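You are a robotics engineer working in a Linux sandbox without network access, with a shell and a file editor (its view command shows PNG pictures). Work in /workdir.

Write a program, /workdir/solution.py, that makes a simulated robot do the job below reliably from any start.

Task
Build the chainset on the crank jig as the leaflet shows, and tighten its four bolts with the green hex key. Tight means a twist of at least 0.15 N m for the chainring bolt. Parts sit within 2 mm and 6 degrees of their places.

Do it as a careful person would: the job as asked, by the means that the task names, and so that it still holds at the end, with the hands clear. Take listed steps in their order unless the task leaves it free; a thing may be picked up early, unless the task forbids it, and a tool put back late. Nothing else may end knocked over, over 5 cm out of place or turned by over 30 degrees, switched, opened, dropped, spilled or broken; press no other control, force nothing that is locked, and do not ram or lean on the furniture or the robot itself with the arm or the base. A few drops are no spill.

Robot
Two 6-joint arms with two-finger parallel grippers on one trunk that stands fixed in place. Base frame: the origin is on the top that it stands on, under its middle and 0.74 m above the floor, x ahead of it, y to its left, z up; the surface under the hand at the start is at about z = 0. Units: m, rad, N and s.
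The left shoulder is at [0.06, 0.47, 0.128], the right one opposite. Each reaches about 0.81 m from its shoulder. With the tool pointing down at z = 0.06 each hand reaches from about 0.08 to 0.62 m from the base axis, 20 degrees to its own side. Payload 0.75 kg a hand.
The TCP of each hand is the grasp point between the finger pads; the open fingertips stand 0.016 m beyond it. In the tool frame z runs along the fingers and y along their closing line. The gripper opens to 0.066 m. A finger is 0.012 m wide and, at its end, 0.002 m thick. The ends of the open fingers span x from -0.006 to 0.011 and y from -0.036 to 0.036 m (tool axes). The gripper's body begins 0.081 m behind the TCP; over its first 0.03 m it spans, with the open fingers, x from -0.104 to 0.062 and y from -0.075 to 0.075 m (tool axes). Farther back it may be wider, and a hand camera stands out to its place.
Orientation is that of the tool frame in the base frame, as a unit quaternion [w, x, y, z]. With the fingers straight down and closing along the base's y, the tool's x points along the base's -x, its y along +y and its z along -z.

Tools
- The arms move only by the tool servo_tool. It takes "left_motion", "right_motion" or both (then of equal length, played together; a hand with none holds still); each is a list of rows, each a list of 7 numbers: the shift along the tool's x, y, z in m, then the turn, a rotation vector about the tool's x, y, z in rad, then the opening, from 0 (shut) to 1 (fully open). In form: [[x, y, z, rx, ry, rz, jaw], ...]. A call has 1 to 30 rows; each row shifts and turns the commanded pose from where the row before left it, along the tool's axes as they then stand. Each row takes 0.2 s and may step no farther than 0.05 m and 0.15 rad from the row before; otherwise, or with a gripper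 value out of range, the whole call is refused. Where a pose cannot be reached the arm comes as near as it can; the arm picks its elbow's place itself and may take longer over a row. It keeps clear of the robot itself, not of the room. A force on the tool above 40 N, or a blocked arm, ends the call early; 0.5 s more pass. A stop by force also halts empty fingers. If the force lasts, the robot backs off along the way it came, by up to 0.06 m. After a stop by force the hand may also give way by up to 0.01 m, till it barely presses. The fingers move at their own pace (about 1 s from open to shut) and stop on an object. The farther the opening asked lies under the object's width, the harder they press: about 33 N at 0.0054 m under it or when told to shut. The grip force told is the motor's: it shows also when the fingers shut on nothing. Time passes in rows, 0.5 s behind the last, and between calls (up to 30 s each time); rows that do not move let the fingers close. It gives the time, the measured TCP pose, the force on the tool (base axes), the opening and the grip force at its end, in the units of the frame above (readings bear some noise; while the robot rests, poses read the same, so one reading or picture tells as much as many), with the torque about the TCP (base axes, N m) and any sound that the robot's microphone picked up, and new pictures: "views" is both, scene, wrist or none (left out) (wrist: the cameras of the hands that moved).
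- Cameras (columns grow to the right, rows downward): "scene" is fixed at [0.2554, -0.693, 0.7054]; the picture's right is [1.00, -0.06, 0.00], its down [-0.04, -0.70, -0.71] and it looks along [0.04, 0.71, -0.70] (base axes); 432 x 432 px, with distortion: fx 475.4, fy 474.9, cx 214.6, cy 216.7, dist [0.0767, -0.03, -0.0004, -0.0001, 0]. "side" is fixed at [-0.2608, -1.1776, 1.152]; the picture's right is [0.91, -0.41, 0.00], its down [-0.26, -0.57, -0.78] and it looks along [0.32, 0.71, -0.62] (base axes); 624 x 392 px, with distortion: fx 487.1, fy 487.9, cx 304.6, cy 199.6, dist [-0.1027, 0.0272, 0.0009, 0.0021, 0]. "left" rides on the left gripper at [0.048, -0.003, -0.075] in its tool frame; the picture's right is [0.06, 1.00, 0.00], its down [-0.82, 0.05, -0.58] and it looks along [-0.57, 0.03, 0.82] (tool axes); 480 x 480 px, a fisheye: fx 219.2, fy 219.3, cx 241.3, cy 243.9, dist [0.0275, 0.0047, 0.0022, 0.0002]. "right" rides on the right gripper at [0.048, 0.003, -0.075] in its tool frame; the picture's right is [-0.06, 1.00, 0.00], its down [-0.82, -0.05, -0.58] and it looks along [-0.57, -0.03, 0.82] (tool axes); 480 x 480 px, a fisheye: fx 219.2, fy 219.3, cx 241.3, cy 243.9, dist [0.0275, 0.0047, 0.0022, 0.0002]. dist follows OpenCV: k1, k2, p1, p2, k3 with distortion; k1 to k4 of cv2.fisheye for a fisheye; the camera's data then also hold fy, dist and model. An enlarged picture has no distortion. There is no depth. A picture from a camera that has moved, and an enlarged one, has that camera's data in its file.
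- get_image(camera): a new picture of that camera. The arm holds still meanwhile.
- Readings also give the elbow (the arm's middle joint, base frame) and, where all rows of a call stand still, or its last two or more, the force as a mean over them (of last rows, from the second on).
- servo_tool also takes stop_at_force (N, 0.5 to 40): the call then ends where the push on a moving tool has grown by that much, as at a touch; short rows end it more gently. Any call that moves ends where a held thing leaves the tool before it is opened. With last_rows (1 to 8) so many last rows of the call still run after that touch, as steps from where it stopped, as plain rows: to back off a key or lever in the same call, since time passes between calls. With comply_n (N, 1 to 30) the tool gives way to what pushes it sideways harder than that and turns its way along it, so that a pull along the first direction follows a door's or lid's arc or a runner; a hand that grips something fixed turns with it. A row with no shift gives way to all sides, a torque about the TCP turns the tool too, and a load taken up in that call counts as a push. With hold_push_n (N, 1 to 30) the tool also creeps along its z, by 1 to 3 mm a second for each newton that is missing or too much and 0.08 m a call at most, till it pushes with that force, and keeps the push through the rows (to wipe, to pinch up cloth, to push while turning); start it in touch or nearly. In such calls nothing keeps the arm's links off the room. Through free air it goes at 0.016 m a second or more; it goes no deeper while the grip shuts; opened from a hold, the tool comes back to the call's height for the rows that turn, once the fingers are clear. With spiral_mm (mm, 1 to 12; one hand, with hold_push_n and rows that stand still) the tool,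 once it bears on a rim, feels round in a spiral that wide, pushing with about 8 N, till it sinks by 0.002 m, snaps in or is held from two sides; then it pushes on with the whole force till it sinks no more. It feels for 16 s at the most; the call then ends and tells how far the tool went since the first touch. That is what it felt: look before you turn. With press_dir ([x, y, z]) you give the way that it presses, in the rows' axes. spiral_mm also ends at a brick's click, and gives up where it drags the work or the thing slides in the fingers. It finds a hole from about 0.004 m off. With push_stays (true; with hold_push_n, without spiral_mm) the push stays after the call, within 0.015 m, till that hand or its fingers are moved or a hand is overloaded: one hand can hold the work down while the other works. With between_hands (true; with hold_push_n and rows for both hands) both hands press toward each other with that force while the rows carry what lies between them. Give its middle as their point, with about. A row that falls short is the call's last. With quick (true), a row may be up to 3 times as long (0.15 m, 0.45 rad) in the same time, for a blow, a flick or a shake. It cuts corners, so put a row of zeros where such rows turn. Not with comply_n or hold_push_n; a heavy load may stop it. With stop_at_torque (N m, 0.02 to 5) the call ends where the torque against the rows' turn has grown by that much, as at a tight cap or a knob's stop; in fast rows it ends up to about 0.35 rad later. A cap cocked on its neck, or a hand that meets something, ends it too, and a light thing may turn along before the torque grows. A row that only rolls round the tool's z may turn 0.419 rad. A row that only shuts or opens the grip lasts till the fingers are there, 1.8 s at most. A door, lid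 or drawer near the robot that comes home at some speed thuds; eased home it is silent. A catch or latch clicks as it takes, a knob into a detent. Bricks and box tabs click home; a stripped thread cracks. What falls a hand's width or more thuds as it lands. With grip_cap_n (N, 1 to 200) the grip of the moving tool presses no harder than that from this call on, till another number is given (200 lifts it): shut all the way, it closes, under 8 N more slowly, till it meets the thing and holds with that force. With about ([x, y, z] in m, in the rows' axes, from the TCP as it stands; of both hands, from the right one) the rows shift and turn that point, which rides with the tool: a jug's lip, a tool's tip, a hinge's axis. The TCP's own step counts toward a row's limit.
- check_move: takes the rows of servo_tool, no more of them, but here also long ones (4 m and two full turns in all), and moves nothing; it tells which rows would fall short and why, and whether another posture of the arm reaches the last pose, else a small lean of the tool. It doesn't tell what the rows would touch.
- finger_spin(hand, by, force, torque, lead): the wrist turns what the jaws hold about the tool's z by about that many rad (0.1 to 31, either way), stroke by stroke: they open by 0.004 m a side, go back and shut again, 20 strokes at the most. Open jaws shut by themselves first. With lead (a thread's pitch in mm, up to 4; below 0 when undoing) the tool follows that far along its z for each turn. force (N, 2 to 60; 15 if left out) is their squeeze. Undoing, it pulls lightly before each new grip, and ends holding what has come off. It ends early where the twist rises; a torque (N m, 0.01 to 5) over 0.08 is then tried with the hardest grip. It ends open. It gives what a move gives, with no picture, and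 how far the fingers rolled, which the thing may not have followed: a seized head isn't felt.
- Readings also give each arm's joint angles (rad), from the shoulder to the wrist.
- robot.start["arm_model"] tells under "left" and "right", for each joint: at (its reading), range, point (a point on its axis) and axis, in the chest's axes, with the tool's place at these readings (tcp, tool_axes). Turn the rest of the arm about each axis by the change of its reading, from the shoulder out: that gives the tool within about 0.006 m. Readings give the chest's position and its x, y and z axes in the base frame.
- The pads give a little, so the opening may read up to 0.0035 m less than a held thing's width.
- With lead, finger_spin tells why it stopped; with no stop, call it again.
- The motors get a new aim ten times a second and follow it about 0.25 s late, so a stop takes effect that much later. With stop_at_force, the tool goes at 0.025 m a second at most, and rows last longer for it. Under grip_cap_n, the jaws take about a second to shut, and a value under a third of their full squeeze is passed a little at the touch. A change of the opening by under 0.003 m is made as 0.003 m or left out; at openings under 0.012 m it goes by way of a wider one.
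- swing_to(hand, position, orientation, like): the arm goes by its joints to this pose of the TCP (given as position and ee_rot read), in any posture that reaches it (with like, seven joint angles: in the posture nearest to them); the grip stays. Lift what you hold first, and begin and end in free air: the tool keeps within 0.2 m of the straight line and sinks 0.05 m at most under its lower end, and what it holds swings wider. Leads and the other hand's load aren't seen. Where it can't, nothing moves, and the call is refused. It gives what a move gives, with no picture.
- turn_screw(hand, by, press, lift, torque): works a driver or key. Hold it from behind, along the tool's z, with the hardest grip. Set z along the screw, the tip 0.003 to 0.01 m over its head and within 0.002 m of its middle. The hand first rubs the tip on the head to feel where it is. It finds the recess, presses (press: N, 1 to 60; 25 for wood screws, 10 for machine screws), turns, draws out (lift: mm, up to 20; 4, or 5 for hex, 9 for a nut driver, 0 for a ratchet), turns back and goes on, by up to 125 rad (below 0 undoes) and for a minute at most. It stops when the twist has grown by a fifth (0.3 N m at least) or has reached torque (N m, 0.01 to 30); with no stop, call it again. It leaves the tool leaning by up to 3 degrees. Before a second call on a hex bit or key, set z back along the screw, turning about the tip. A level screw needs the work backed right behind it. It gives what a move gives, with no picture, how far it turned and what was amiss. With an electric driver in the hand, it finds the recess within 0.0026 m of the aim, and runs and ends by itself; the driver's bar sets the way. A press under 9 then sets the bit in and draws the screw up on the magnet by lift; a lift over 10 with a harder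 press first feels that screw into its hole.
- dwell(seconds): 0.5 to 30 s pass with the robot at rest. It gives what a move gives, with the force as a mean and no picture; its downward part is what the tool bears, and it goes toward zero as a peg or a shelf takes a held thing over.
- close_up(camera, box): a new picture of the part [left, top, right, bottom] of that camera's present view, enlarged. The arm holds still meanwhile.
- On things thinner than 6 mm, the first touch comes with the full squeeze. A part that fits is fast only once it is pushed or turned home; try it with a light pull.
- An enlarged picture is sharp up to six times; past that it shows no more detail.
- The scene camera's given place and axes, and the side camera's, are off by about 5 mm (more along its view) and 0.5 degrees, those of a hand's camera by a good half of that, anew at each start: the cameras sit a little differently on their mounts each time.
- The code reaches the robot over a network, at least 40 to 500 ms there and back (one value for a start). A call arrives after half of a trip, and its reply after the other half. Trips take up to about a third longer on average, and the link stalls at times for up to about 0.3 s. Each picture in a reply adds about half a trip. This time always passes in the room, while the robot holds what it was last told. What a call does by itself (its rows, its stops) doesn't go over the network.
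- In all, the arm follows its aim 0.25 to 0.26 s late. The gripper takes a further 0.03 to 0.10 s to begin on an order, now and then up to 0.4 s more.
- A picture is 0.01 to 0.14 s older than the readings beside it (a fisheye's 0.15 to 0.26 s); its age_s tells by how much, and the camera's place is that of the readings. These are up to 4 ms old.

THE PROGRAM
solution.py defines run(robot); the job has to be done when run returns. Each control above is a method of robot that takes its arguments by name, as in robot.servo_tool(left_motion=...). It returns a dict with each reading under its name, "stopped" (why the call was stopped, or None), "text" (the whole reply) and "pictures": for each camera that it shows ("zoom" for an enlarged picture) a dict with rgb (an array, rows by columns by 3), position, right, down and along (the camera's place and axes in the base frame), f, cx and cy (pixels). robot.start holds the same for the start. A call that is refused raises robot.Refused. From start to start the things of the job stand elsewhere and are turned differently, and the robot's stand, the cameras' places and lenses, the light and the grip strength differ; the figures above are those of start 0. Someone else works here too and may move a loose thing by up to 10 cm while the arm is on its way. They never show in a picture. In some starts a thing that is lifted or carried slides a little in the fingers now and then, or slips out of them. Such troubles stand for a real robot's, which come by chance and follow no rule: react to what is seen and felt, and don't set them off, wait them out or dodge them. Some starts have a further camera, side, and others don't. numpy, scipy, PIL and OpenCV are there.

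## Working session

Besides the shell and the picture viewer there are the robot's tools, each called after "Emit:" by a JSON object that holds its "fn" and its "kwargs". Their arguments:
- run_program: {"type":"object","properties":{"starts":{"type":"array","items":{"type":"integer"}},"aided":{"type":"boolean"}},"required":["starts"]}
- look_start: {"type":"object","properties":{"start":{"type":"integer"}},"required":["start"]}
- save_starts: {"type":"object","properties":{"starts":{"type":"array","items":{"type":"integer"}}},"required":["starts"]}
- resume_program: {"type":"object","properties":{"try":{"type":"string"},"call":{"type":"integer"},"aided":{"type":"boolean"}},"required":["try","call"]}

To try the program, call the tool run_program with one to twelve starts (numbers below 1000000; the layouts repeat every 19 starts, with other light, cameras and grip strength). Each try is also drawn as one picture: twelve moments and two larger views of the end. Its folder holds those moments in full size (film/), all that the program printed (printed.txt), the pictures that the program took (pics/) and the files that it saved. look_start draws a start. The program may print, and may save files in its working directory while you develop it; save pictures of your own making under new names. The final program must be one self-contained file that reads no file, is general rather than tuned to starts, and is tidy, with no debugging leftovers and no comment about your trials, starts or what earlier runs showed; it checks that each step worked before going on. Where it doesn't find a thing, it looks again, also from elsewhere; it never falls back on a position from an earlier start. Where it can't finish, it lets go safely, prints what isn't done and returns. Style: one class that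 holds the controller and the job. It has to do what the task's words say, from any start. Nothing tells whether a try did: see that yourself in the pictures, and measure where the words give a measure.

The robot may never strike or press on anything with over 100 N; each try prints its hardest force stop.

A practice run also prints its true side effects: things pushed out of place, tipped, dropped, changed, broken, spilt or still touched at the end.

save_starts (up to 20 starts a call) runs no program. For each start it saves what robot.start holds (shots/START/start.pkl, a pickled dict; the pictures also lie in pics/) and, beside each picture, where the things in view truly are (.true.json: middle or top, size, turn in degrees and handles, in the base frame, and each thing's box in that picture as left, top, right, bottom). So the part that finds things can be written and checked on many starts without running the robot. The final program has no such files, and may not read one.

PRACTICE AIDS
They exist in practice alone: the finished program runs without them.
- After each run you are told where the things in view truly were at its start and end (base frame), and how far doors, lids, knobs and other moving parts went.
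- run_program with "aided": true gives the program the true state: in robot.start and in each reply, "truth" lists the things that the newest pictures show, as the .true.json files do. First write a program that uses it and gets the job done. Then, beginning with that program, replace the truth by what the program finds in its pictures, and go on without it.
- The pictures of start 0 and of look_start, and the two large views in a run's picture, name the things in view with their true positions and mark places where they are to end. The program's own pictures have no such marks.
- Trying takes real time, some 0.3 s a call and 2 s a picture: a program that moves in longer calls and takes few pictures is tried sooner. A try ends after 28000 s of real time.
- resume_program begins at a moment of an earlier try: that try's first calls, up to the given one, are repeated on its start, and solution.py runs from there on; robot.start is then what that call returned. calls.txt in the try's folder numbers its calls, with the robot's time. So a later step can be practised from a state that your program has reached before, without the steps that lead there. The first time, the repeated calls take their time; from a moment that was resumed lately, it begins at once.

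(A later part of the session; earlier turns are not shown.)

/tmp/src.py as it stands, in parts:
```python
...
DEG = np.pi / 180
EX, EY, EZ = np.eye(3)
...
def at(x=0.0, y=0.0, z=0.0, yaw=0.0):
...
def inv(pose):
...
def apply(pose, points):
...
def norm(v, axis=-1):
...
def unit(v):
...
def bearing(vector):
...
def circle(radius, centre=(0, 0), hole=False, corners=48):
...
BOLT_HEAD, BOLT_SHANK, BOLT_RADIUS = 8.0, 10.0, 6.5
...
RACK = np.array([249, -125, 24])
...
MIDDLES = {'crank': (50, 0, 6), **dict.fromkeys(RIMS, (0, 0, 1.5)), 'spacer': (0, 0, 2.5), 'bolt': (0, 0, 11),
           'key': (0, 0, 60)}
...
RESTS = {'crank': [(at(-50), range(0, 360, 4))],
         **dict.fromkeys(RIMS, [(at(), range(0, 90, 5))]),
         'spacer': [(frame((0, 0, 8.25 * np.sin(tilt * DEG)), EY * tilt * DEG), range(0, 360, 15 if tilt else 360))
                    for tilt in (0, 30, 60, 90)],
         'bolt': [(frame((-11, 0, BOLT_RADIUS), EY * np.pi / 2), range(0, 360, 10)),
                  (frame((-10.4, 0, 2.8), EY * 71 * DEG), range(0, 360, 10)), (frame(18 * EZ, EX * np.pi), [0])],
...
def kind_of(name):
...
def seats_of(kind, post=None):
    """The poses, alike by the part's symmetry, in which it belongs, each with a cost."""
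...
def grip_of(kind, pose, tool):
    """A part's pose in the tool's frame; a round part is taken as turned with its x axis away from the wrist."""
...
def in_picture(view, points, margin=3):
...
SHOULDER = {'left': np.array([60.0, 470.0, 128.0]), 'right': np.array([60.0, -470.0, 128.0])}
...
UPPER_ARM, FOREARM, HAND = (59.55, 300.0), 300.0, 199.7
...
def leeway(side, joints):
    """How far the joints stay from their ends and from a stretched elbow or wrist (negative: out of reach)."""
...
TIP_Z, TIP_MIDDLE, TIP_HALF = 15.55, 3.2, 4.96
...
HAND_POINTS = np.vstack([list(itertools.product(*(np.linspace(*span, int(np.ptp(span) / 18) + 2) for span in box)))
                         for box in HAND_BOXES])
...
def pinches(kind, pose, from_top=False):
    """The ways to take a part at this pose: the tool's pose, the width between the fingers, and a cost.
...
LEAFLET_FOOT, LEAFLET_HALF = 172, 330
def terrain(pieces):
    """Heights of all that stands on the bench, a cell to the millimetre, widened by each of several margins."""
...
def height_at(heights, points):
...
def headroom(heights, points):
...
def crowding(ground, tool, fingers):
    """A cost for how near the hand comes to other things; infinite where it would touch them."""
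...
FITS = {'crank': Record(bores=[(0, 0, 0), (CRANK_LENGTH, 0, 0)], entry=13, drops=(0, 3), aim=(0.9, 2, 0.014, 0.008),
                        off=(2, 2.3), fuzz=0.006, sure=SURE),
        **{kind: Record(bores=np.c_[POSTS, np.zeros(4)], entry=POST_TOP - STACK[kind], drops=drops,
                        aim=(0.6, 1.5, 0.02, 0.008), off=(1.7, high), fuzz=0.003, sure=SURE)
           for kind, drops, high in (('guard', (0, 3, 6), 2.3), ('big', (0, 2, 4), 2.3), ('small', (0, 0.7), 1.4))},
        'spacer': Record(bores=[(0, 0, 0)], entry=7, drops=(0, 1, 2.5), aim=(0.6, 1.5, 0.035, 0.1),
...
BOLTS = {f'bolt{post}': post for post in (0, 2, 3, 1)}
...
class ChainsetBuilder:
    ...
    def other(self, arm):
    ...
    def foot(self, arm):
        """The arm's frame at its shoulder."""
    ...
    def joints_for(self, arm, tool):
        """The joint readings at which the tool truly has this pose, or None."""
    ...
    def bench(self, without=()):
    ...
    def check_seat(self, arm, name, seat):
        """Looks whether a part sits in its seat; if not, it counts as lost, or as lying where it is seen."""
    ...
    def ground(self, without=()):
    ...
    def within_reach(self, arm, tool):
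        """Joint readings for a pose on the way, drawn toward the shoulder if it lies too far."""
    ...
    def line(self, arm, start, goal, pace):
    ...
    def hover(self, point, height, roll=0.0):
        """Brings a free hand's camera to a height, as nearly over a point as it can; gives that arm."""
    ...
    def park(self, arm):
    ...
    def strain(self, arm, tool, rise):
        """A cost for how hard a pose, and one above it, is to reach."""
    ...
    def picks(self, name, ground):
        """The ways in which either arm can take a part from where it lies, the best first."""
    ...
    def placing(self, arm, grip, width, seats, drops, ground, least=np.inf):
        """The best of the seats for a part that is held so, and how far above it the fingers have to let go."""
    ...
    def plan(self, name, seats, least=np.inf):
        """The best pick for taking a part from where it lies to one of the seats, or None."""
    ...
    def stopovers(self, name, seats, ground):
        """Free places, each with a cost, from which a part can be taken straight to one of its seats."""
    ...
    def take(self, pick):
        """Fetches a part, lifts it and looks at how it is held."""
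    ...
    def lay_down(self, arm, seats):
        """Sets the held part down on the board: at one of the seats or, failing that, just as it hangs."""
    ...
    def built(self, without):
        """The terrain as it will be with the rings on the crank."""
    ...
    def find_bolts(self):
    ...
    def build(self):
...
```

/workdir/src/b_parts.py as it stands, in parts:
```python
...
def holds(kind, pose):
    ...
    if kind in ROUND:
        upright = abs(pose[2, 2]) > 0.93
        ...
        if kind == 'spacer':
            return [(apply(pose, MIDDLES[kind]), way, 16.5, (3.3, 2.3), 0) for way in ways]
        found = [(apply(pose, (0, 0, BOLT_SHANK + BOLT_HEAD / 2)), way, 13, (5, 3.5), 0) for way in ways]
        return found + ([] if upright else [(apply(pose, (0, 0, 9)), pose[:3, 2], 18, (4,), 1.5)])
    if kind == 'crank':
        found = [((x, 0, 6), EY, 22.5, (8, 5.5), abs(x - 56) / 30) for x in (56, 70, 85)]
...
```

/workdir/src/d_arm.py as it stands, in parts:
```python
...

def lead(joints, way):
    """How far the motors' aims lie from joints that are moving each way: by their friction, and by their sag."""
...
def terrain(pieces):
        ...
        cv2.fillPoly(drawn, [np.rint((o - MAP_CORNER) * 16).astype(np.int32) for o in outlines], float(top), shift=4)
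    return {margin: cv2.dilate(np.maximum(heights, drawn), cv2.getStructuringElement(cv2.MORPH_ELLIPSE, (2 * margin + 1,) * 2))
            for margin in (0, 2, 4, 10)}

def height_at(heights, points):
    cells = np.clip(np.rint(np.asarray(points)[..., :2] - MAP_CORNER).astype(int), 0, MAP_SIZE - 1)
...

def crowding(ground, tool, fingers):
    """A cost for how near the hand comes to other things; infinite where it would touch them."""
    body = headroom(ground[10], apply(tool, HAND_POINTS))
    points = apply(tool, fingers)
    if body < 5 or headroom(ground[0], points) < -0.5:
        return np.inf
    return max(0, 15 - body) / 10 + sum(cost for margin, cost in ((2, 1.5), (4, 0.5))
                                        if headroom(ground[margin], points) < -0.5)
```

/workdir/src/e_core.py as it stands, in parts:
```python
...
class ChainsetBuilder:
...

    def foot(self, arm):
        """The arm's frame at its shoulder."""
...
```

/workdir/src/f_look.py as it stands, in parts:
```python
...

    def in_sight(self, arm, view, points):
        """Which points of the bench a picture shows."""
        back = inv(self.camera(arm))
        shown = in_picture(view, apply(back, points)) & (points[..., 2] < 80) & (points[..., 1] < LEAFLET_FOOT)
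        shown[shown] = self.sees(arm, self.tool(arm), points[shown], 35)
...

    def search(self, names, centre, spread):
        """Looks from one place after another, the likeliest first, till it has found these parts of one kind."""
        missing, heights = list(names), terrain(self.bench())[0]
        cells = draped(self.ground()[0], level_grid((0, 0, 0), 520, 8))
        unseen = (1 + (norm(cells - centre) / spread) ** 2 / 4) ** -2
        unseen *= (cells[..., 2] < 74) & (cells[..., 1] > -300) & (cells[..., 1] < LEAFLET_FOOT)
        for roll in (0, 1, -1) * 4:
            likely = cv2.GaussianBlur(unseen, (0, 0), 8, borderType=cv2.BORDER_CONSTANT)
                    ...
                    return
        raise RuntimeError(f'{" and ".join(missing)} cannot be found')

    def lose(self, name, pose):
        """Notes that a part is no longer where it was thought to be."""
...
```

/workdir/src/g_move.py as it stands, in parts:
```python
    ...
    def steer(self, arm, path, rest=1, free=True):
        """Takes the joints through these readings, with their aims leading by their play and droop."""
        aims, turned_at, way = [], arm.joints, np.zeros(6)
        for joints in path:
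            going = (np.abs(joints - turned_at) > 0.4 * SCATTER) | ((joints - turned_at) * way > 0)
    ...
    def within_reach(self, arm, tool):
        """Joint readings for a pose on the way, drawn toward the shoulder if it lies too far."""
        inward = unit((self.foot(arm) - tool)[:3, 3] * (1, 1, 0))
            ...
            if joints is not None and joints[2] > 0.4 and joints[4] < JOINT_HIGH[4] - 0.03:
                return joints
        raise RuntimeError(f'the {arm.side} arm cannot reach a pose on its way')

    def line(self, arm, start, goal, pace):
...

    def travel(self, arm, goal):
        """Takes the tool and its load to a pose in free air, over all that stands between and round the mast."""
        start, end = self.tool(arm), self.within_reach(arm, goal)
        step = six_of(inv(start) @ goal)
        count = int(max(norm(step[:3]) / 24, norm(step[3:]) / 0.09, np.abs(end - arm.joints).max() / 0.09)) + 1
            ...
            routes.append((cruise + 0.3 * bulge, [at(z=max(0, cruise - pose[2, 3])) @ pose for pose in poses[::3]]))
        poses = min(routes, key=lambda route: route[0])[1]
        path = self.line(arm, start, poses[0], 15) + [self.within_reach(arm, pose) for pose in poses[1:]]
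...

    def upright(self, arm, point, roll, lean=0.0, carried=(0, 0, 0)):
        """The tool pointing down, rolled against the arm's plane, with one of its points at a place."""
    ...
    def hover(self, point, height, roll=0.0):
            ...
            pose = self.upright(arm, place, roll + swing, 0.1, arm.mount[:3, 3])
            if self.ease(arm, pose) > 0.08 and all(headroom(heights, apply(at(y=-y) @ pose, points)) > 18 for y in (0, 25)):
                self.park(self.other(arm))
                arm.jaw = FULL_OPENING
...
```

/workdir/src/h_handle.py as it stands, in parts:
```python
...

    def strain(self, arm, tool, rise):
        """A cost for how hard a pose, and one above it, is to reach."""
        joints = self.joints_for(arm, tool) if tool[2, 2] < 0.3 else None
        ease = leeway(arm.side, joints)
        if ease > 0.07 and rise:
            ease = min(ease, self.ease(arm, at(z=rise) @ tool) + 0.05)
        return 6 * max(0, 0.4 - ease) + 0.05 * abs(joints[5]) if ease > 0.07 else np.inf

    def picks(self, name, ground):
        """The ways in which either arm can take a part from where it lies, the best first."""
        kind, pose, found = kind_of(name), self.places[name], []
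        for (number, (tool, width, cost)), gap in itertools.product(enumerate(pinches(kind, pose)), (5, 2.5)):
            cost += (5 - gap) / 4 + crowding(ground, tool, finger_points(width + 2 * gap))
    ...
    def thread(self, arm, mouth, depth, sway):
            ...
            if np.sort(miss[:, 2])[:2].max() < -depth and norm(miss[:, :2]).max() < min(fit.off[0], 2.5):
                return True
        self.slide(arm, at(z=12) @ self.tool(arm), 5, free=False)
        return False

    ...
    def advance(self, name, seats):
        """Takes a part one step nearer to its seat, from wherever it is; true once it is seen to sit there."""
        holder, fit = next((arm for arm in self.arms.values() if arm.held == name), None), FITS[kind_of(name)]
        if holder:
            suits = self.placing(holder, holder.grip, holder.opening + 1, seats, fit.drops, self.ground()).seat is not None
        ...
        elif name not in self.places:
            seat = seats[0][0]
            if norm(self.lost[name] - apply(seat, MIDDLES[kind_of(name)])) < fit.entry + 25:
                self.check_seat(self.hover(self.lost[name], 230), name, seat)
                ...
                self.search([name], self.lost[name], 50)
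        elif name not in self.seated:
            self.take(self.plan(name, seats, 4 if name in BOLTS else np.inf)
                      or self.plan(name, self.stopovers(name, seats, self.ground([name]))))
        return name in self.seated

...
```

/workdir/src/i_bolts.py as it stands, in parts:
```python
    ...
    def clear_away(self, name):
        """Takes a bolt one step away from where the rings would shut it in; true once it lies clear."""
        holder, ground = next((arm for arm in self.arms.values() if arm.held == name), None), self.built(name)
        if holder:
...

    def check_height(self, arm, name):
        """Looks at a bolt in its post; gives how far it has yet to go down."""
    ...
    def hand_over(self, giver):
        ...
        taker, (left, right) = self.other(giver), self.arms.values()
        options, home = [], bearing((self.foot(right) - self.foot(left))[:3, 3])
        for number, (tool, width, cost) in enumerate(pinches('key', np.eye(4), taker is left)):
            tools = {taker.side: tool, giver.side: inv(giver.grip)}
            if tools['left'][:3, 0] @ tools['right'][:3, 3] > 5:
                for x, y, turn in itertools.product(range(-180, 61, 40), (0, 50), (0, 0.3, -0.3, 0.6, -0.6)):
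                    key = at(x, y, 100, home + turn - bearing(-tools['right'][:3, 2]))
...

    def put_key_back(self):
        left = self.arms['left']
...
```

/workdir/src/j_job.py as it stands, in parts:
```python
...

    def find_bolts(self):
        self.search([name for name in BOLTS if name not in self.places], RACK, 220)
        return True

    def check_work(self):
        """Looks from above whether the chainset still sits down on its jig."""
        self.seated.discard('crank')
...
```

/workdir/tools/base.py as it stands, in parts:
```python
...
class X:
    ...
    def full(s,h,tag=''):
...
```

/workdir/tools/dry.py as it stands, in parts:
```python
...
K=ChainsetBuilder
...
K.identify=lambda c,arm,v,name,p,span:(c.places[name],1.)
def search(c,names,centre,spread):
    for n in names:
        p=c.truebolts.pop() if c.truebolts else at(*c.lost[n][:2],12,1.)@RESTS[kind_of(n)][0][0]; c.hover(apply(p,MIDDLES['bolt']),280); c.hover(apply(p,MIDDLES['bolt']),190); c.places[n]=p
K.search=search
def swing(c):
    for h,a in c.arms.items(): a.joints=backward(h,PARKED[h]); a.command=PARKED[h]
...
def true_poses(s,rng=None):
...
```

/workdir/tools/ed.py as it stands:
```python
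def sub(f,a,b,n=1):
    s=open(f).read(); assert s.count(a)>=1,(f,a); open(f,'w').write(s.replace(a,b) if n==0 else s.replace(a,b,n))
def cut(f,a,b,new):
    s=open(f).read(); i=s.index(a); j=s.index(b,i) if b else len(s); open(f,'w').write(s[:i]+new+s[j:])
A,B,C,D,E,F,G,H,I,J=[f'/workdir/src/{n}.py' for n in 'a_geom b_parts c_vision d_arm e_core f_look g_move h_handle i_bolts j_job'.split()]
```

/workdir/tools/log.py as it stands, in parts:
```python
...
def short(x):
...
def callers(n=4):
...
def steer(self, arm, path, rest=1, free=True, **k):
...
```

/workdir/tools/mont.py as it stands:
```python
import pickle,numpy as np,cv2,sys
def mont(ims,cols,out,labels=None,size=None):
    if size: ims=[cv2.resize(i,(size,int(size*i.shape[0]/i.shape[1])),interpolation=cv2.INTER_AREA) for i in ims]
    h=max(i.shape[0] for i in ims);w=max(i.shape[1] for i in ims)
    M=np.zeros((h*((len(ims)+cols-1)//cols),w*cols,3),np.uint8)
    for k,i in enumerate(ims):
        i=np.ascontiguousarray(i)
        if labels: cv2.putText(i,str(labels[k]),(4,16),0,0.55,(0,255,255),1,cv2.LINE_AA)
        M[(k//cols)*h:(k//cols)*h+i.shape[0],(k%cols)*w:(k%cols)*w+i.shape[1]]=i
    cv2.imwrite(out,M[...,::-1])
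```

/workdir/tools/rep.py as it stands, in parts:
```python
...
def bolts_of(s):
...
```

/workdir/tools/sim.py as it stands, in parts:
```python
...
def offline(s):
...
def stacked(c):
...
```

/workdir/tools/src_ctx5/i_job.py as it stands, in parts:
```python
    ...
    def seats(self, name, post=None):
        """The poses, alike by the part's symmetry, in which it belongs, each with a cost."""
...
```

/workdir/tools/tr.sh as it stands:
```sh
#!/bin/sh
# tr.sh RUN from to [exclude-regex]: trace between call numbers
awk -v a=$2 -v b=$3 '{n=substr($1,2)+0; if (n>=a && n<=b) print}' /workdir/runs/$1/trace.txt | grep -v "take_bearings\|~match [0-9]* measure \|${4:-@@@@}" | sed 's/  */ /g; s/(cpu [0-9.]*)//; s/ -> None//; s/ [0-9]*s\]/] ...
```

```bash
cd /workdir && cat > /tmp/p.py <<'EOF'
exec(open('/workdir/tools/rep.py').read())
for s in map(int,sys.argv[1:]):
    c=offline(s); stacked(c); g=c.ground(); rest=RESTS['bolt'][0][0]
    print(s,'L',c.foot(c.arms['left'])[:2,3].round(),'R',c.foot(c.arms['right'])[:2,3].round(),'mast',c.base[:2,3].round())
    for post in (2,3):
      for side,arm in c.arms.items():
        out=[]
        for tool,w,cost in pinches('bolt',rest)[:36:2]:
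            G=grip_of('bolt',rest,tool); p=c.placing(arm,G,w,seats_of('bolt',post),(0,),g)
            if p.seat is not None:
                T=p.seat@inv(G); out.append('%d%s:%.1f'%(np.arccos(-T[2,2])/DEG+.5,'u' if T[2,0]>0 else 'd',p.cost))
        print('   ',post,side,*out)
EOF
export OMP_NUM_THREADS=1; python3 /tmp/p.py 0 3 5 8 10 16 17; sed -n '/starting bolt2/,$p' /tmp/dry5.txt | head -8 | cut -c1-200;  sed -n '/starting bolt2/,$p' /tmp/dry16.txt | head -5 | cut -c1-200; sed -n '/starting bolt2/,$p' /tmp/dry8.txt | head -24 | cut -c1-200
```

```text
0 L [-463. -252.] R [ 472. -350.] mast [  -2. -361.]
    2 left 45u:0.0 52u:0.0 60u:0.0 90d:0.8 75d:0.1 60d:0.1 45d:0.1 36d:0.1
    2 right 45u:0.1 52u:0.1 60u:0.1 75d:1.3 60d:0.1 45d:0.1 36d:0.0
    3 left 45u:0.1 52u:0.1 60u:0.0 90d:2.2 75d:0.1 60d:0.1 45d:0.1 36d:0.1
    3 right 45u:0.1 52u:0.1 60u:0.1 90d:0.7 75d:0.1 60d:0.1 45d:0.1 36d:0.0
3 L [-496. -159.] R [ 437. -273.] mast [ -37. -276.]
    2 left 45u:0.0 52u:0.0 60u:0.0 90d:1.8 75d:0.1 60d:0.1 45d:0.1 36d:0.1
    2 right 45u:0.1 52u:0.1 60u:0.6 60d:2.0 45d:0.1 36d:0.1
    3 left 45u:0.1 52u:0.1 60u:0.1 60d:0.6 45d:0.1 36d:0.1
    3 right 45u:0.1 52u:0.1 60u:0.0 90d:2.3 75d:0.5 60d:0.1 45d:0.1 36d:0.1
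5 L [-402. -294.] R [ 535. -212.] mast [  72. -313.]
    2 left 45u:0.0 52u:0.0 60u:0.0 90d:1.8 75d:0.1 60d:0.1 45d:0.1 36d:0.1
    2 right 45u:0.1 52u:0.1 60u:0.8 75d:1.2 60d:0.8 45d:0.1 36d:0.0
    3 left 45u:0.0 52u:0.0 60u:0.0 75d:0.1 60d:0.1 45d:0.1 36d:0.1
    3 right 45u:0.1 52u:0.1 60u:0.1 90d:1.0 75d:0.1 60d:0.1 45d:0.1 36d:0.0
8 L [-449. -279.] R [ 491. -262.] mast [  22. -331.]
    2 left 45u:0.0 52u:0.0 60u:0.0 90d:1.1 75d:0.1 60d:0.1 45d:0.1 36d:0.1
    2 right 45u:0.1 52u:0.1 60u:0.3 75d:0.8 60d:0.1 45d:0.1 36d:0.0
    3 left 45u:0.0 52u:0.0 60u:0.0 75d:0.1 60d:0.1 45d:0.1 36d:0.1
    3 right 45u:0.1 52u:0.1 60u:0.1 90d:1.0 75d:0.1 60d:0.1 45d:0.1 36d:0.1
10 L [-420. -263.] R [ 519. -214.] mast [  53. -299.]
    2 left 45u:0.0 52u:0.0 60u:0.0 90d:1.5 75d:0.1 60d:0.1 45d:0.1 36d:0.1
    2 right 45u:0.1 52u:0.1 60u:1.0 75d:1.8 60d:1.3 45d:0.1 36d:0.0
    3 left 45u:0.0 52u:0.0 60u:0.0 75d:0.1 60d:0.1 45d:0.1 36d:0.1
    3 right 45u:0.1 52u:0.1 60u:0.1 75d:0.1 60d:0.1 45d:0.1 36d:0.0
16 L [-451. -301.] R [ 489. -268.] mast [  21. -344.]
    2 left 45u:0.0 52u:0.0 60u:0.0 90d:1.1 75d:0.1 60d:0.1 45d:0.1 36d:0.1
    2 right 45u:0.1 52u:0.1 60u:0.1 75d:1.8 60d:0.1 45d:0.1 36d:0.0
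    3 left 45u:0.1 52u:0.1 60u:0.0 75d:0.1 60d:0.1 45d:0.1 36d:0.1
    3 right 45u:0.1 52u:0.1 60u:0.1 90d:1.0 75d:0.1 60d:0.1 45d:0.1 36d:0.1
17 L [-429. -348.] R [ 506. -249.] mast [  45. -358.]
    2 left 45u:0.0 52u:0.0 60u:0.0 90d:1.5 75d:0.1 60d:0.1 45d:0.1 36d:0.1
    2 right 45u:0.1 52u:0.1 60u:0.1 75d:1.2 60d:0.1 45d:0.1 36d:0.0
    3 left 45u:0.1 52u:0.1 60u:0.0 90d:2.0 75d:0.1 60d:0.1 45d:0.1 36d:0.1
    3 right 45u:0.1 52u:0.1 60u:0.1 90d:0.7 75d:0.1 60d:0.1 45d:0.1 36d:0.0
[213 523s] CHECKPOINT 14 starting bolt2
[213 523s] >start_bolt bolt2
[213 523s]  plan bolt2 ((<-61.9 -101.9 69.0 y0 t0.0> 0) ..36) 4 -> None (cpu 0.1)
[213 523s]  plan bolt2 ((<-68.4 47.9 18.5 y40 t90.0> 0.23) ..276) -> None (cpu 0.1)
[213 523s]  >take None
[213 523s]   MISHAP no hand can take the part where it lies in take
[213 523s] >recover
[216 528s] >start_bolt bolt2
[201 517s] CHECKPOINT 14 starting bolt2
[201 517s] >start_bolt bolt2
[201 517s]  plan bolt2 ((<-61.9 -101.9 69.0 y0 t0.0> 0) ..36) 4 -> None (cpu 0.1)
[201 517s]  plan bolt2 ((<-108.4 22.9 18.5 y40 t90.0> 0.22) ..276) -> None (cpu 1.8)
[201 517s]  >take None
[185 474s] CHECKPOINT 14 starting bolt2
[185 474s] >start_bolt bolt2
[185 474s]  plan bolt2 ((<-61.9 -101.9 69.0 y0 t0.0> 0) ..36) 4 -> pick(left bolt2 cost 0.33 w13 gap5.0 tool<88.8 -142.1 29.0 y-65 t165.0>) (cpu 0.1)
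[185 474s]  >take pick(left bolt2 cost 0.33 w13 gap5.0 tool<88.8 -142.1 29.0 y-65 t165.0>)
[186 478s]   travel left <88.8 -142.1 71.0 y-65 t165.0> -> None (cpu 0.1)
[186 478s]   identify left None bolt2 [  92.64 -150.41   18.5 ] 7.50 -> (<97.2 -160.4 18.5 y115 t90.0> 1.00) (cpu 0.0)
[187 480s]   identify left None bolt2 [  92.64 -150.41   18.5 ] 1.75 -> (<97.2 -160.4 18.5 y115 t90.0> 1.00) (cpu 0.0)
[189 483s]   settle left True 1 [1.56 0.67 9.02]
[190 485s]   sink left 1 [-0.09  0.08  0.01] F 0.00
[191 486s]   jaw left 0 -> 12 F 0.00
[192 488s]    grip left bolt2 [  17.02   -0.     14.68    0.   -105.      0.  ]
[192 488s]   check_load left <97.1 -160.5 43.5 y115 t89.9> -> <97.1 -160.5 43.5 y115 t89.9> (cpu 0.0)
[192 488s] =start_bolt False
[192 488s] >start_bolt bolt2
[192 488s]  >fit_on left ((<-61.9 -101.9 69.0 y0 t0.0> 0) ..36)
[192 488s]   >approach left ((<-61.9 -101.9 69.0 y0 t0.0> 0) ..36) (0) 16
[192 488s]     MISHAP the left arm cannot reach a pose on its way in travel
[192 488s] >recover
[195 493s] >start_bolt bolt2
[195 493s]  >fit_on left ((<-61.9 -101.9 69.0 y0 t0.0> 0) ..36)
[195 493s]   >approach left ((<-61.9 -101.9 69.0 y0 t0.0> 0) ..36) (0) 16
[195 493s]     MISHAP the left arm cannot reach a pose on its way in travel
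[195 493s] >recover
[198 497s] >start_bolt bolt2
```

```bash
cd /workdir && cat > /tmp/p.py <<'EOF'
exec(open('/workdir/tools/dry.py').read().split("if __name__")[0])
for s in range(19):
    c=offline(s); P=true_poses(s,np.random.default_rng(s)); T=bolts_of(s); g0=c.ground(); stacked(c); g=c.ground(); out=[]
    for p,t in zip(P,T):
        c.places['bolt0']=p; a=[k.cost for k in c.picks('bolt0',g0)]+[9]; b=[k.cost for k in c.picks('bolt0',g)]+[9]
        out.append('(%.0f %.0f %.0f t%.0f) %.1f/%.1f'%(*t[0],t[2],a[0],b[0]))
    print(s,*out)
EOF
export OMP_NUM_THREADS=1; python3 /tmp/p.py; grep -A6 "laying bolt2" /tmp/dry5.txt /tmp/dry16.txt /tmp/dry17.txt | cut -c1-220
```

```text
0 (215 -170 6 t90) 1.5/1.5 (44 37 18 t90) 0.1/0.2 (194 -95 18 t90) 0.7/0.7 (379 15 6 t89) 0.3/0.3
1 (-134 -116 18 t89) 0.0/0.0 (16 21 18 t89) 0.0/1.6 (323 -156 18 t90) 0.3/0.3 (122 -158 18 t90) 0.0/0.0
2 (257 -181 6 t71) 0.1/0.1 (114 36 18 t90) 0.0/0.0 (334 -116 18 t90) 1.5/1.5 (148 -177 6 t89) 1.4/1.4
3 (337 73 18 t90) 0.2/0.2 (61 -146 18 t90) 0.1/0.1 (215 -94 18 t89) 0.0/0.0 (344 -115 18 t89) 0.1/0.1
4 (233 -151 18 t90) 2.2/2.2 (388 -44 7 t90) 0.2/0.2 (316 -93 18 t90) 0.7/0.7 (385 3 7 t90) 0.2/0.2
5 (-103 -75 18 t90) 0.1/9.0 (245 -18 18 t90) 0.0/0.0 (323 -138 18 t90) 9.0/9.0 (303 -31 18 t90) 2.8/2.2
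6 (122 86 18 t90) 0.2/0.2 (78 -156 18 t90) 0.0/0.0 (385 -23 7 t90) 2.2/2.2 (332 -85 18 t90) 1.5/1.5
7 (94 18 18 t90) 0.1/0.1 (105 -158 18 t90) 0.0/0.0 (382 -26 6 t89) 1.7/1.7 (12 -7 18 t89) 0.1/9.0
8 (382 -35 7 t90) 2.3/2.3 (349 -114 18 t89) 0.8/0.8 (93 -150 18 t90) 0.0/0.0 (213 -171 7 t90) 0.1/0.1
9 (-30 43 18 t90) 0.1/0.1 (-42 -174 7 t90) 0.7/0.7 (37 -154 18 t90) 0.0/1.6 (286 -180 6 t90) 0.0/0.0
10 (383 -167 7 t90) 0.1/0.1 (370 -239 6 t89) 0.1/0.1 (122 2 18 t90) 0.0/0.0 (85 1 18 t90) 0.1/0.1
11 (96 -142 18 t90) 0.1/0.1 (-49 42 18 t90) 1.1/0.0 (221 -153 18 t90) 0.7/0.7 (328 84 18 t90) 0.2/0.2
12 (326 -92 18 t90) 0.2/0.2 (-38 14 18 t90) 0.1/9.0 (235 -101 18 t90) 0.6/0.6 (327 -147 18 t89) 1.5/1.5
13 (288 -155 18 t89) 0.1/0.1 (-69 -4 18 t90) 0.1/9.0 (25 -148 18 t90) 0.0/0.7 (239 -25 18 t90) 0.0/0.0
14 (-115 -27 18 t90) 0.1/2.9 (391 -207 6 t90) 0.1/0.1 (8 -2 18 t90) 0.0/9.0 (210 -24 18 t90) 0.0/0.0
15 (165 -143 18 t89) 0.1/0.1 (-84 -156 18 t90) 0.0/5.5 (212 -104 18 t90) 2.8/2.8 (107 -147 18 t90) 0.0/0.0
16 (164 -221 6 t71) 0.0/0.0 (-25 -11 18 t90) 0.3/9.0 (384 -23 9 t180) 0.8/0.8 (341 -109 18 t90) 0.0/0.0
17 (361 -69 18 t90) 0.7/0.7 (77 -214 6 t90) 0.0/0.0 (382 -161 7 t90) 9.0/9.0 (272 -35 18 t90) 0.1/0.1
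18 (280 -94 18 t90) 0.1/0.1 (-36 30 18 t90) 0.0/0.0 (124 14 18 t90) 0.0/0.0 (-15 -149 18 t90) 0.0/9.0
/tmp/dry5.txt:[16 62s] CHECKPOINT 2 laying bolt2 clear of the jig
/tmp/dry5.txt-[16 62s] >clear_away bolt2
/tmp/dry5.txt-[16 62s] =clear_away True
/tmp/dry5.txt-[16 62s] CHECKPOINT 3 laying bolt3 clear of the jig
/tmp/dry5.txt-[16 62s] >clear_away bolt3
/tmp/dry5.txt-[16 62s] =clear_away True
/tmp/dry5.txt-[16 62s] CHECKPOINT 4 laying bolt1 clear of the jig
--
/tmp/dry16.txt:[17 78s] CHECKPOINT 2 laying bolt2 clear of the jig
/tmp/dry16.txt-[17 78s] >clear_away bolt2
/tmp/dry16.txt-[17 78s] =clear_away True
/tmp/dry16.txt-[17 78s] CHECKPOINT 3 laying bolt3 clear of the jig
/tmp/dry16.txt-[17 78s] >clear_away bolt3
/tmp/dry16.txt-[17 78s]  plan bolt3 ((<148.4 22.9 18.5 y140 t90.0> 0.22) ..312) -> pick(left bolt3 cost 0.28 w13 gap5.0 tool<-35.6 -5.8 27.8 y-25 t150.0>) (cpu 0.2)
/tmp/dry16.txt-[17 78s]  >take pick(left bolt3 cost 0.28 w13 gap5.0 tool<-35.6 -5.8 27.8 y-25 t150.0>)
--
/tmp/dry17.txt:[15 61s] CHECKPOINT 2 laying bolt2 clear of the jig
/tmp/dry17.txt-[15 61s] >clear_away bolt2
/tmp/dry17.txt-[15 61s] =clear_away True
/tmp/dry17.txt-[15 61s] CHECKPOINT 3 laying bolt3 clear of the jig
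/tmp/dry17.txt-[15 61s] >clear_away bolt3
/tmp/dry17.txt-[15 61s] =clear_away True
/tmp/dry17.txt-[15 61s] CHECKPOINT 4 laying bolt1 clear of the jig
```

```bash
cd /workdir && cat > /tmp/p.py <<'EOF'
exec(open('/workdir/tools/dry.py').read().split("if __name__")[0])
import collections
s=8
_w=K.within_reach
def w(c,arm,t):
    try: return _w(c,arm,t)
    except RuntimeError: print('FAIL',callers(4),short(t),c.joints_for(arm,t),'from',arm.joints, short(c.tool(arm))); f=sys._getframe(1); 
    while f.f_code.co_name!='travel': f=f.f_back
    print(short(f.f_locals['goal']),f.f_locals['end'],[r[0] for r in f.f_locals['routes']]); print(*[short(p) for p in f.f_locals['direct'][::9]]); sys.exit()
K.within_reach=w
c=offline(s%19); c.robot.last=collections.defaultdict(float); c.robot.Refused=KeyboardInterrupt; c.truebolts=true_poses(s,np.random.default_rng(s)); c.build()
EOF
export OMP_NUM_THREADS=1; python3 /tmp/p.py; tools/tr.sh 022_start2 78 90 | head -20
```

```text
FAIL line<travel<approach<fit_on <88.7 -142.0 381.8 y-65 t165.1> None from [-1.25  0.79  0.96 -0.26  1.39 -1.61] <88.7 -142.0 53.3 y-65 t165.1>
<-61.9 -111.6 105.2 y90 t105.0> [-1.65  0.44  1.94  1.34  1.43 -2.37] [np.float64(590.7833949552155), np.float64(605.7833949552155), np.float64(619.1576244655598), np.float64(640.1576244655598)]
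<88.7 -142.0 53.3 y-65 t165.1> <56.8 -141.4 35.9 y-65 t174.1> <10.9 -133.8 25.0 y-66 t164.4> <-32.9 -119.1 33.2 y-71 t145.4> <-58.1 -106.8 58.5 y111 t127.2> <-64.1 -105.4 86.3 y99 t113.3> <-61.9 -111.6 105.2 y90 t105.0>
[78] travel right <143.8 118.5 199.6 y7 t174.3> 
[78] hover [184. 120. 27.] 280 -1 -> right 
[80] measure right pic80 bolt1 <119.3 -119.8 32.0 y180 t90.0> (0.40 0.40 0.20 0.02 0.02 0.06) -> (<118.8 -118.0 32.8 y-165 t88.7> 0.07) 
[80] identify right pic80 bolt1 [ 102.66 -112.98 30.5 ] 10 -> (<118.8 -118.0 32.8 y-165 t88.7> 0.13) 
[81] measure right pic81 bolt1 <254.3 49.7 33.5 y0 t90.0> (0.40 0.40 0.20 0.02 0.02 0.06) -> (<254.1 49.6 33.6 y-1 t89.7> 0.11) 
[81] identify right pic81 bolt1 [263.1 66.46 17. ] 10 -> (<254.1 49.6 33.6 y-1 t89.7> 0.22) 
[82] measure right pic82 bolt1 <153.5 -100.6 43.5 y0 t180.0> (0.40 0.40 0.20 0.02 0.02 0.06) -> (<153.6 -100.9 44.1 y4 t173.6> 0.13) 
[82] identify right pic82 bolt1 [ 148.27 -112.98 30.5 ] 10 -> (<153.6 -100.9 44.1 y4 t173.6> 0.21) 
[83] measure right pic83 bolt1 <75.0 67.2 14.8 y180 t71.0> (0.40 0.40 0.20 0.02 0.02 0.06) -> (<74.8 67.1 15.0 y180 t71.0> 0.07) 
[83] identify right pic83 bolt1 [79.02 81.18 17. ] 10 -> (<74.8 67.1 15.0 y180 t71.0> 0.14) 
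[84] travel right <372.0 56.3 239.5 y-85 t179.9> 
[84] MISHAP the left arm cannot reach a pose on its way in travel
[84] >recover
[86] >search (bolt1) [ 249 -125 24] 220
[87] travel right <204.6 -100.9 199.6 y-23 t174.3> 
[87] hover [ 240. -120. 23.8] 280 0 -> right 
[89] measure right pic89 bolt1 <-13.7 -27.9 28.3 y180 t71.0> (0.40 0.40 0.20 0.02 0.02 0.06) -> (<-14.6 -28.2 29.3 y170 t70.4> 0.08) 
[89] identify right pic89 bolt1 [-14.92 -36.66 30.5 ] 10 -> (<-14.6 -28.2 29.3 y170 t70.4> 0.21) 
[90] measure right pic90 bolt1 <21.2 -27.9 28.3 y180 t71.0> (0.40 0.40 0.20 0.02 0.02 0.06) -> (<20.6 -28.0 29.1 y170 t70.6> 0.07) 
[90] identify right pic90 bolt1 [ 20.38 -36.66 30.5 ] 10 -> (<20.6 -28.0 29.1 y170 t70.6> 0.19) 
```

```bash
cd /workdir && cat > /tmp/e4.py <<'EOF'
exec(open('/workdir/tools/ed.py').read())
sub(G,'''        aims, turned_at, way = [], arm.joints, np.zeros(6)
''','''        if not passable(path):
            raise RuntimeError(f'the {arm.side} arm cannot reach a pose on its way')
        aims, turned_at, way = [], arm.joints, np.zeros(6)
''')
sub(G,'''                return joints
        raise RuntimeError(f'the {arm.side} arm cannot reach a pose on its way')
''','''                return joints
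        return None
''')
sub(G,'''drawn toward the shoulder if it lies too far."""''','''drawn toward the shoulder if it lies too far; or None."""''')
sub(G,'''    def travel(self, arm, goal):
        """Takes the tool and its load to a pose in free air, over all that stands between and round the mast."""
        start, end = self.tool(arm), self.within_reach(arm, goal)
''','''    def route(self, arm, goal):
        """A path for the tool and its load to a pose in free air, over all that stands between and round the mast."""
        start, end = self.tool(arm), self.within_reach(arm, goal)
        if end is None:
            return [None]
''')
cut(G,"        poses = min(routes, key=","    def upright",'''        for _, poses in sorted(routes, key=lambda route: route[0]):
            path = self.line(arm, start, poses[0], 15) + [self.within_reach(arm, pose) for pose in poses[1:]]
            path += self.line(arm, poses[-1], self.tool(arm, end), 15)
            if passable(path):
                break
        return path

    def travel(self, arm, goal):
        self.steer(arm, self.route(arm, goal))

''')
sub(D,"def lead(joints",'''def passable(path):
    return all(joints is not None for joints in path)


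def lead(joints''')
cut(G,"            if self.ease(arm, pose) > 0.08 and all(","                self.park(self.other(arm))",'''            if (self.strain(arm, pose, 0) < np.inf and headroom(heights, apply(pose, points)) > 18
                    and headroom(heights, apply(at(y=-25) @ pose, points)) > 18 and passable(self.route(arm, pose))):
''')
cut(H,"    def strain(","    def picks",'''    def strain(self, arm, tool, rise):
        """A cost for how hard a pose, and one above it, is to reach, and for how near the arm comes to the mast."""
        joints = self.joints_for(arm, tool) if tool[2, 2] < 0.3 else None
        ease = leeway(arm.side, joints)
        if ease > 0.07 and rise:
            ease = min(ease, self.ease(arm, at(z=rise) @ tool) + 0.05)
        if ease > 0.07:
            forearm = np.linspace(SHOULDER[arm.side], apply(inv(self.base) @ tool, -HAND * EZ), 20)
            ease = min(ease, (norm(forearm[:, :2]).min() - 95) / 100)
        return 6 * max(0, 0.4 - ease) + 0.05 * abs(joints[5]) if ease > 0.07 else np.inf

''')
cut(B,"        found = [(apply(pose, (0, 0, BOLT_SHANK + BOLT_HEAD / 2))","    if kind == 'crank':",'''        found = [(apply(pose, (0, 0, BOLT_SHANK + up)), way, 13, (5, 3.5), cost)
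                 for up, cost in ((4, 0), (0.5, 1.2))[:1 if upright else 2] for way in ways]
        return found + ([] if upright else [(apply(pose, (0, 0, 9)) + aside * unit(ways[0]), pose[:3, 2], 18, (4, 2),
                                             1.5 + abs(aside) / 4) for aside in (0, 2.5, -2.5)])
''')
EOF
python3 /tmp/e4.py; cat > /tmp/p.py <<'EOF'
exec(open('/workdir/tools/rep.py').read())
rng=np.random.default_rng(int(sys.argv[1])); pts=np.vstack([np.c_[circle(r),np.full(48,z)] for r,z in ((3,0),(4,2),(4,6),(6.5,10),(6.5,14),(6.4,18))])
bad=[]; n=0; costs=[]
for s in rng.permutation(19)[:8]:
    c=offline(s); g=c.ground()
    for k in range(400):
        x,y=rng.uniform(-140,395),rng.uniform(-185,90); lv=height_at(g[0],np.array([x,y]))
        if lv not in (0,12): continue
        p=at(x,y,lv,rng.uniform(0,6.28))@RESTS['bolt'][0][0]; P=apply(p,pts)
        if headroom(g[0],P)<-.1: continue
        n+=1
        if headroom(g[10],P)>-.1: costs.append(0); continue
        c.places['bolt0']=p; a=[k.cost for k in c.picks('bolt0',g)]+[9]; costs.append(a[0])
        if a[0]==9: bad.append('(%.0f %.0f y%.0f)'%(x,y,bearing(p[:,2])/DEG))
print(n,len(bad),np.mean(np.array(costs)>3),*bad)
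EOF
export OMP_NUM_THREADS=1; (python3 /tmp/p.py 1 & python3 /tmp/p.py 2; wait)
```

```text
1819 31 0.06377130291368883 (239 26 y-165) (-73 67 y-128) (-105 -168 y-153) (336 32 y-156) (-70 68 y55) (307 -78 y-135) (319 -51 y169) (296 25 y26) (143 77 y34) (197 -4 y113) (177 85 y-84) (302 47 y-146) (-37 -131 y-41) (214 29 y-134) (345 -173 y-179) (270 -43 y110) (234 58 y-177) (379 -111 y-105) (60 -169 y67) (315 -79 y-37) (318 6 y128) (178 86 y-70) (143 61 y57) (302 -37 y117) (-75 65 y-141) (181 62 y-105) (-62 61 y109) (271 6 y-109) (-21 80 y97) (292 22 y12) (120 -170 y62)
1829 34 0.0683433570256971 (226 31 y69) (74 75 y-127) (-16 78 y70) (284 -57 y-41) (179 88 y-129) (180 65 y108) (53 -169 y-155) (255 -3 y143) (339 33 y-77) (276 -101 y-63) (325 18 y-76) (304 41 y-63) (-61 61 y-50) (333 30 y36) (118 -168 y-147) (261 -4 y6) (240 28 y177) (-1 -128 y-153) (274 68 y65) (287 -54 y-120) (45 79 y119) (300 32 y-78) (267 86 y-151) (142 60 y50) (271 64 y117) (253 -49 y51) (-68 68 y-34) (167 -114 y-48) (272 88 y85) (212 -54 y57) (-73 62 y-156) (238 26 y-80) (164 -62 y-56) (276 -104 y155)
```

```bash
cd /workdir && python3 - <<'EOF'
s=open('/tmp/p.py').read()
s=s.replace("g=c.ground()\n","g=c.ground(); g2=c.built('bolt0')\n").replace("+[9]; costs","+[k.cost for k in c.picks('bolt0',g2)]+[9]; a.sort(); costs").replace("'(%.0f %.0f y%.0f)'%(x,y,","'(%d: %.0f %.0f y%.0f)'%(s,x,y,")
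open('/tmp/p.py','w').write(s)
EOF
export OMP_NUM_THREADS=1; (python3 /tmp/p.py 1 & python3 /tmp/p.py 2; wait)
```

```text
1819 8 0.033534909290819134 (17: -105 -168 y-153) (17: 336 32 y-156) (10: -37 -131 y-41) (2: 345 -173 y-179) (2: 379 -111 y-105) (11: 60 -169 y67) (11: 318 6 y128) (16: 120 -170 y62)
1829 9 0.04209950792782941 (10: 53 -169 y-155) (18: 339 33 y-77) (18: 276 -101 y-63) (16: 333 30 y36) (16: 118 -168 y-147) (7: -1 -128 y-153) (12: 167 -114 y-48) (17: 164 -62 y-56) (17: 276 -104 y155)
```

```bash
cd /workdir && cat > /tmp/e5.py <<'EOF'
exec(open('/workdir/tools/ed.py').read())
cut(D,"    return {margin: cv2.dilate(","def height_at",'''    heights = np.maximum(heights, drawn)
    return {margin: (cv2.erode if margin < 0 else cv2.dilate)(
        heights, cv2.getStructuringElement(cv2.MORPH_ELLIPSE, (2 * abs(margin) + 1,) * 2)) for margin in (-3, 0, 2, 4, 10)}


''')
cut(D,"def crowding(",None,'''def crowding(ground, tool, fingers):
    """A cost for how near the hand comes to other things; infinite where it would do more than brush them."""
    body, points = headroom(ground[10], apply(tool, HAND_POINTS)), apply(tool, fingers)
    if body < 5 or min(headroom(ground[-3], points), headroom(ground[0], points[fingers[:, 2] == TIP_Z])) < -0.5:
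        return np.inf
    return max(0, 15 - body) / 10 + sum(cost for margin, cost in ((0, 6), (2, 1.5), (4, 0.5))
                                        if headroom(ground[margin], points) < -0.5)


''')
cut(H,"        elif name not in self.seated:\n","        return name in self.seated",'''        elif name in BOLTS and norm(apply(inv(seats[0][0]) @ self.places[name], [(0, 0, 0), (0, 0, 18)])[:, :2]).max() < 4:
            self.places[name] = self.places[name] if name in self.seated else seats[0][0]
            self.seated.add(name)
        elif name not in self.seated:
            ground = self.ground([name])
            self.take(self.plan(name, seats, 4 if name in BOLTS else 7)
                      or self.plan(name, [*seats, *self.stopovers(name, seats, ground)])
                      or next(iter(self.picks(name, ground)), None))
''')
sub(I,'''            if tools['left'][:3, 0] @ tools['right'][:3, 3] > 5:
''','''            if taker is right:
                cost += self.placing(right, inv(tool), width, seats_of('key'), [0], ground).cost
            if tools['left'][:3, 0] @ tools['right'][:3, 3] > 5:
''')
sub(I,"        options, home = [], bearing(","        options, ground, home = [], self.ground(), bearing(")
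cut(I,"    def find_bolts" if "def find_bolts" in open(I).read() else "    def put_key_back",None,open(I).read()[open(I).read().index("    def put_key_back"):])
cut(J,"    def find_bolts","    def check_work",'''    def find_bolts(self):
        """Looks for the bolts; one that is hidden as yet is looked for again when its turn comes."""
        self.search([name for name in BOLTS if name not in self.places])
        return True

''')
sub(F,"def search(self, names, centre, spread):","def search(self, names):")
sub(F,'''till it has found these parts of one kind."""
        missing, heights = list(names), terrain(self.bench())[0]
''','''for these parts of one kind; true if it finds all."""
        missing, heights = list(names), terrain(self.bench())[0]
        centre, spread = (self.lost[names[0]], 50) if names[0] in self.lost else (RACK, 220)
''')
sub(F,'''                    return
        raise RuntimeError(f'{" and ".join(missing)} cannot be found')
''','''                    return True
        return False
''')
sub(F,"shown = in_picture(view, apply(back, points)) & (points[..., 2] < 80) & (points[..., 1] < LEAFLET_FOOT)","shown = in_picture(view, apply(back, points)) & self.at_hand(points)")
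sub(F,"        unseen = (1 + (norm(cells - centre) / spread) ** 2 / 4) ** -2\n        unseen *= (cells[..., 2] < 74) & (cells[..., 1] > -300) & (cells[..., 1] < LEAFLET_FOOT)\n",
"        unseen = self.at_hand(cells) * (1 + (norm(cells - centre) / spread) ** 2 / 4) ** -2\n")
sub(F,"    def in_sight(",'''    def at_hand(self, points):
        """Which points lie on the part of the bench from which things can be taken."""
        feet = np.min([norm(points[..., :2] - self.foot(arm)[:2, 3]) for arm in self.arms.values()], 0)
        ahead = apply(inv(self.base), points)[..., 0]
        return (points[..., 2] < 76) & (points[..., 1] < LEAFLET_FOOT) & (ahead > 30) & (feet > 112)

    def in_sight(''')
cut(H,"            seat = seats[0][0]\n            if norm(self.lost","        elif name in BOLTS and",'''            middle = apply(seat, MIDDLES[kind_of(name)])
            if norm(self.lost.get(name, RACK) - middle) < fit.entry + 25:
                self.check_seat(self.hover(middle, 230), name, seat)
            if name not in self.places and not self.search([name]):
                raise RuntimeError(f'{name} cannot be found')
''')
sub(H,"        holder, fit = next((arm for arm in self.arms.values() if arm.held == name), None), FITS[kind_of(name)]\n","        holder, fit, seat = self.holder(name), FITS[kind_of(name)], seats[0][0]\n")
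sub(H,"inv(seats[0][0]) @ self.places","inv(seat) @ self.places")
sub(H,"else seats[0][0]\n","else seat\n")
sub(E,"    def foot(",'''    def holder(self, name):
        return next((arm for arm in self.arms.values() if arm.held == name), None)

    def foot(''')
cut(I,"        holder, ground = next(","    def check_height",'''        ground, seats = self.built(name), seats_of('bolt', BOLTS[name])
        if self.holder(name):
            return self.lay_down(self.holder(name), self.stopovers(name, seats, ground))
        if name not in self.places:
            return not (name in self.lost and self.search([name]))
        now, then = ([pick.cost for pick in self.picks(name, g)] + [np.inf] for g in (self.ground([name]), ground))
        return then[0] <= max(now[0], 1.5) or self.take(self.plan(name, self.stopovers(name, seats, ground)))

''')
EOF
python3 /tmp/e5.py; python3 - <<'EOF'
exec(open('/workdir/tools/ed.py').read())
sub('/workdir/tools/dry.py',"def search(c,names,centre,spread):","def search(c,names):")
sub('/workdir/tools/dry.py',"c.places[n]=p\nK.search","c.places[n]=p\n    return True\nK.search")
EOF
export OMP_NUM_THREADS=1; (python3 /tmp/p.py 1 & python3 /tmp/p.py 2; wait); (python3 tools/dry.py 5 16 10 > /tmp/d1.txt 2>&1 & python3 tools/dry.py 17 8 > /tmp/d2.txt 2>&1; wait); cat /tmp/d1.txt /tmp/d2.txt | cut -c1-160
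```

```text
1819 6 0.033534909290819134 (17: -105 -168 y-153) (17: 336 32 y-156) (2: 379 -111 y-105) (11: 60 -169 y67) (11: 318 6 y128) (16: 120 -170 y62)
1829 8 0.04209950792782941 (10: 53 -169 y-155) (18: 339 33 y-77) (18: 276 -101 y-63) (16: 333 30 y36) (16: 118 -168 y-147) (7: -1 -128 y-153) (17: 164 -62 y-56) (17: 276 -104 y155)
The chainset is built and its four bolts are tight.
== 5 calls 516 clock 1348 cpu 58 laydowns 4
    [400 1043s] WARN right {'fing': -26.82} steer<steer<slide<pinch<pinch<take<fetch_key
    [401 1044s] WARN right {'fing': -28.68} steer<steer<slide<pinch<pinch<take<fetch_key
    [512 1330s] WARN right {'fing': -31.18} steer<steer<slide<let_go<fit_on<advance<put_key_back
    warns 3
The chainset is built and its four bolts are tight.
== 16 calls 491 clock 1305 cpu 52 laydowns 2
    [375 1002s] WARN right {'fing': -25.43} steer<steer<slide<pinch<pinch<take<fetch_key
    [376 1004s] WARN right {'fing': -28.69} steer<steer<slide<pinch<pinch<take<fetch_key
    [488 1292s] WARN right {'fing': -29.33} steer<steer<slide<let_go<fit_on<advance<put_key_back
    warns 3
The chainset is built and its four bolts are tight.
== 10 calls 488 clock 1304 cpu 48 laydowns 2
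    [243 629s] WARN right {'fing': -0.54} steer<steer<settle<pinch<pinch<take<advance
    [374 999s] WARN right {'fing': -25.43} steer<steer<slide<pinch<pinch<take<fetch_key
    [375 1000s] WARN right {'fing': -31.01} steer<steer<slide<pinch<pinch<take<fetch_key
    [484 1287s] WARN right {'fing': -31.19} steer<steer<slide<let_go<fit_on<advance<put_key_back
    warns 4
The chainset is built and its four bolts are tight.
== 17 calls 485 clock 1268 cpu 50 laydowns 2
    [21 76s] WARN left {'fing': -7.22} steer<steer<sink<pinch<pinch<take<advance
    [189 478s] WARN right {'fing': -0.39} steer<steer<settle<pinch<pinch<take<advance
    [190 480s] WARN right {'fing': -4.0} steer<steer<sink<pinch<pinch<take<advance
    [369 966s] WARN right {'fing': -25.43} steer<steer<slide<pinch<pinch<take<fetch_key
    [370 967s] WARN right {'fing': -31.01} steer<steer<slide<pinch<pinch<take<fetch_key
    [482 1255s] WARN right {'fing': -29.32} steer<steer<slide<let_go<fit_on<advance<put_key_back
    warns 6
The chainset is built and its four bolts are tight.
== 8 calls 470 clock 1264 cpu 46 laydowns 1
    [241 631s] WARN right {'fing': -2.12} steer<steer<settle<pinch<pinch<take<advance
    [242 633s] WARN right {'fing': -2.64} steer<steer<sink<pinch<pinch<take<advance
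    [356 961s] WARN right {'fing': -25.43} steer<steer<slide<pinch<pinch<take<fetch_key
    [357 962s] WARN right {'fing': -28.68} steer<steer<slide<pinch<pinch<take<fetch_key
    [467 1251s] WARN right {'fing': -29.33} steer<steer<slide<let_go<fit_on<advance<put_key_back
    warns 5
```

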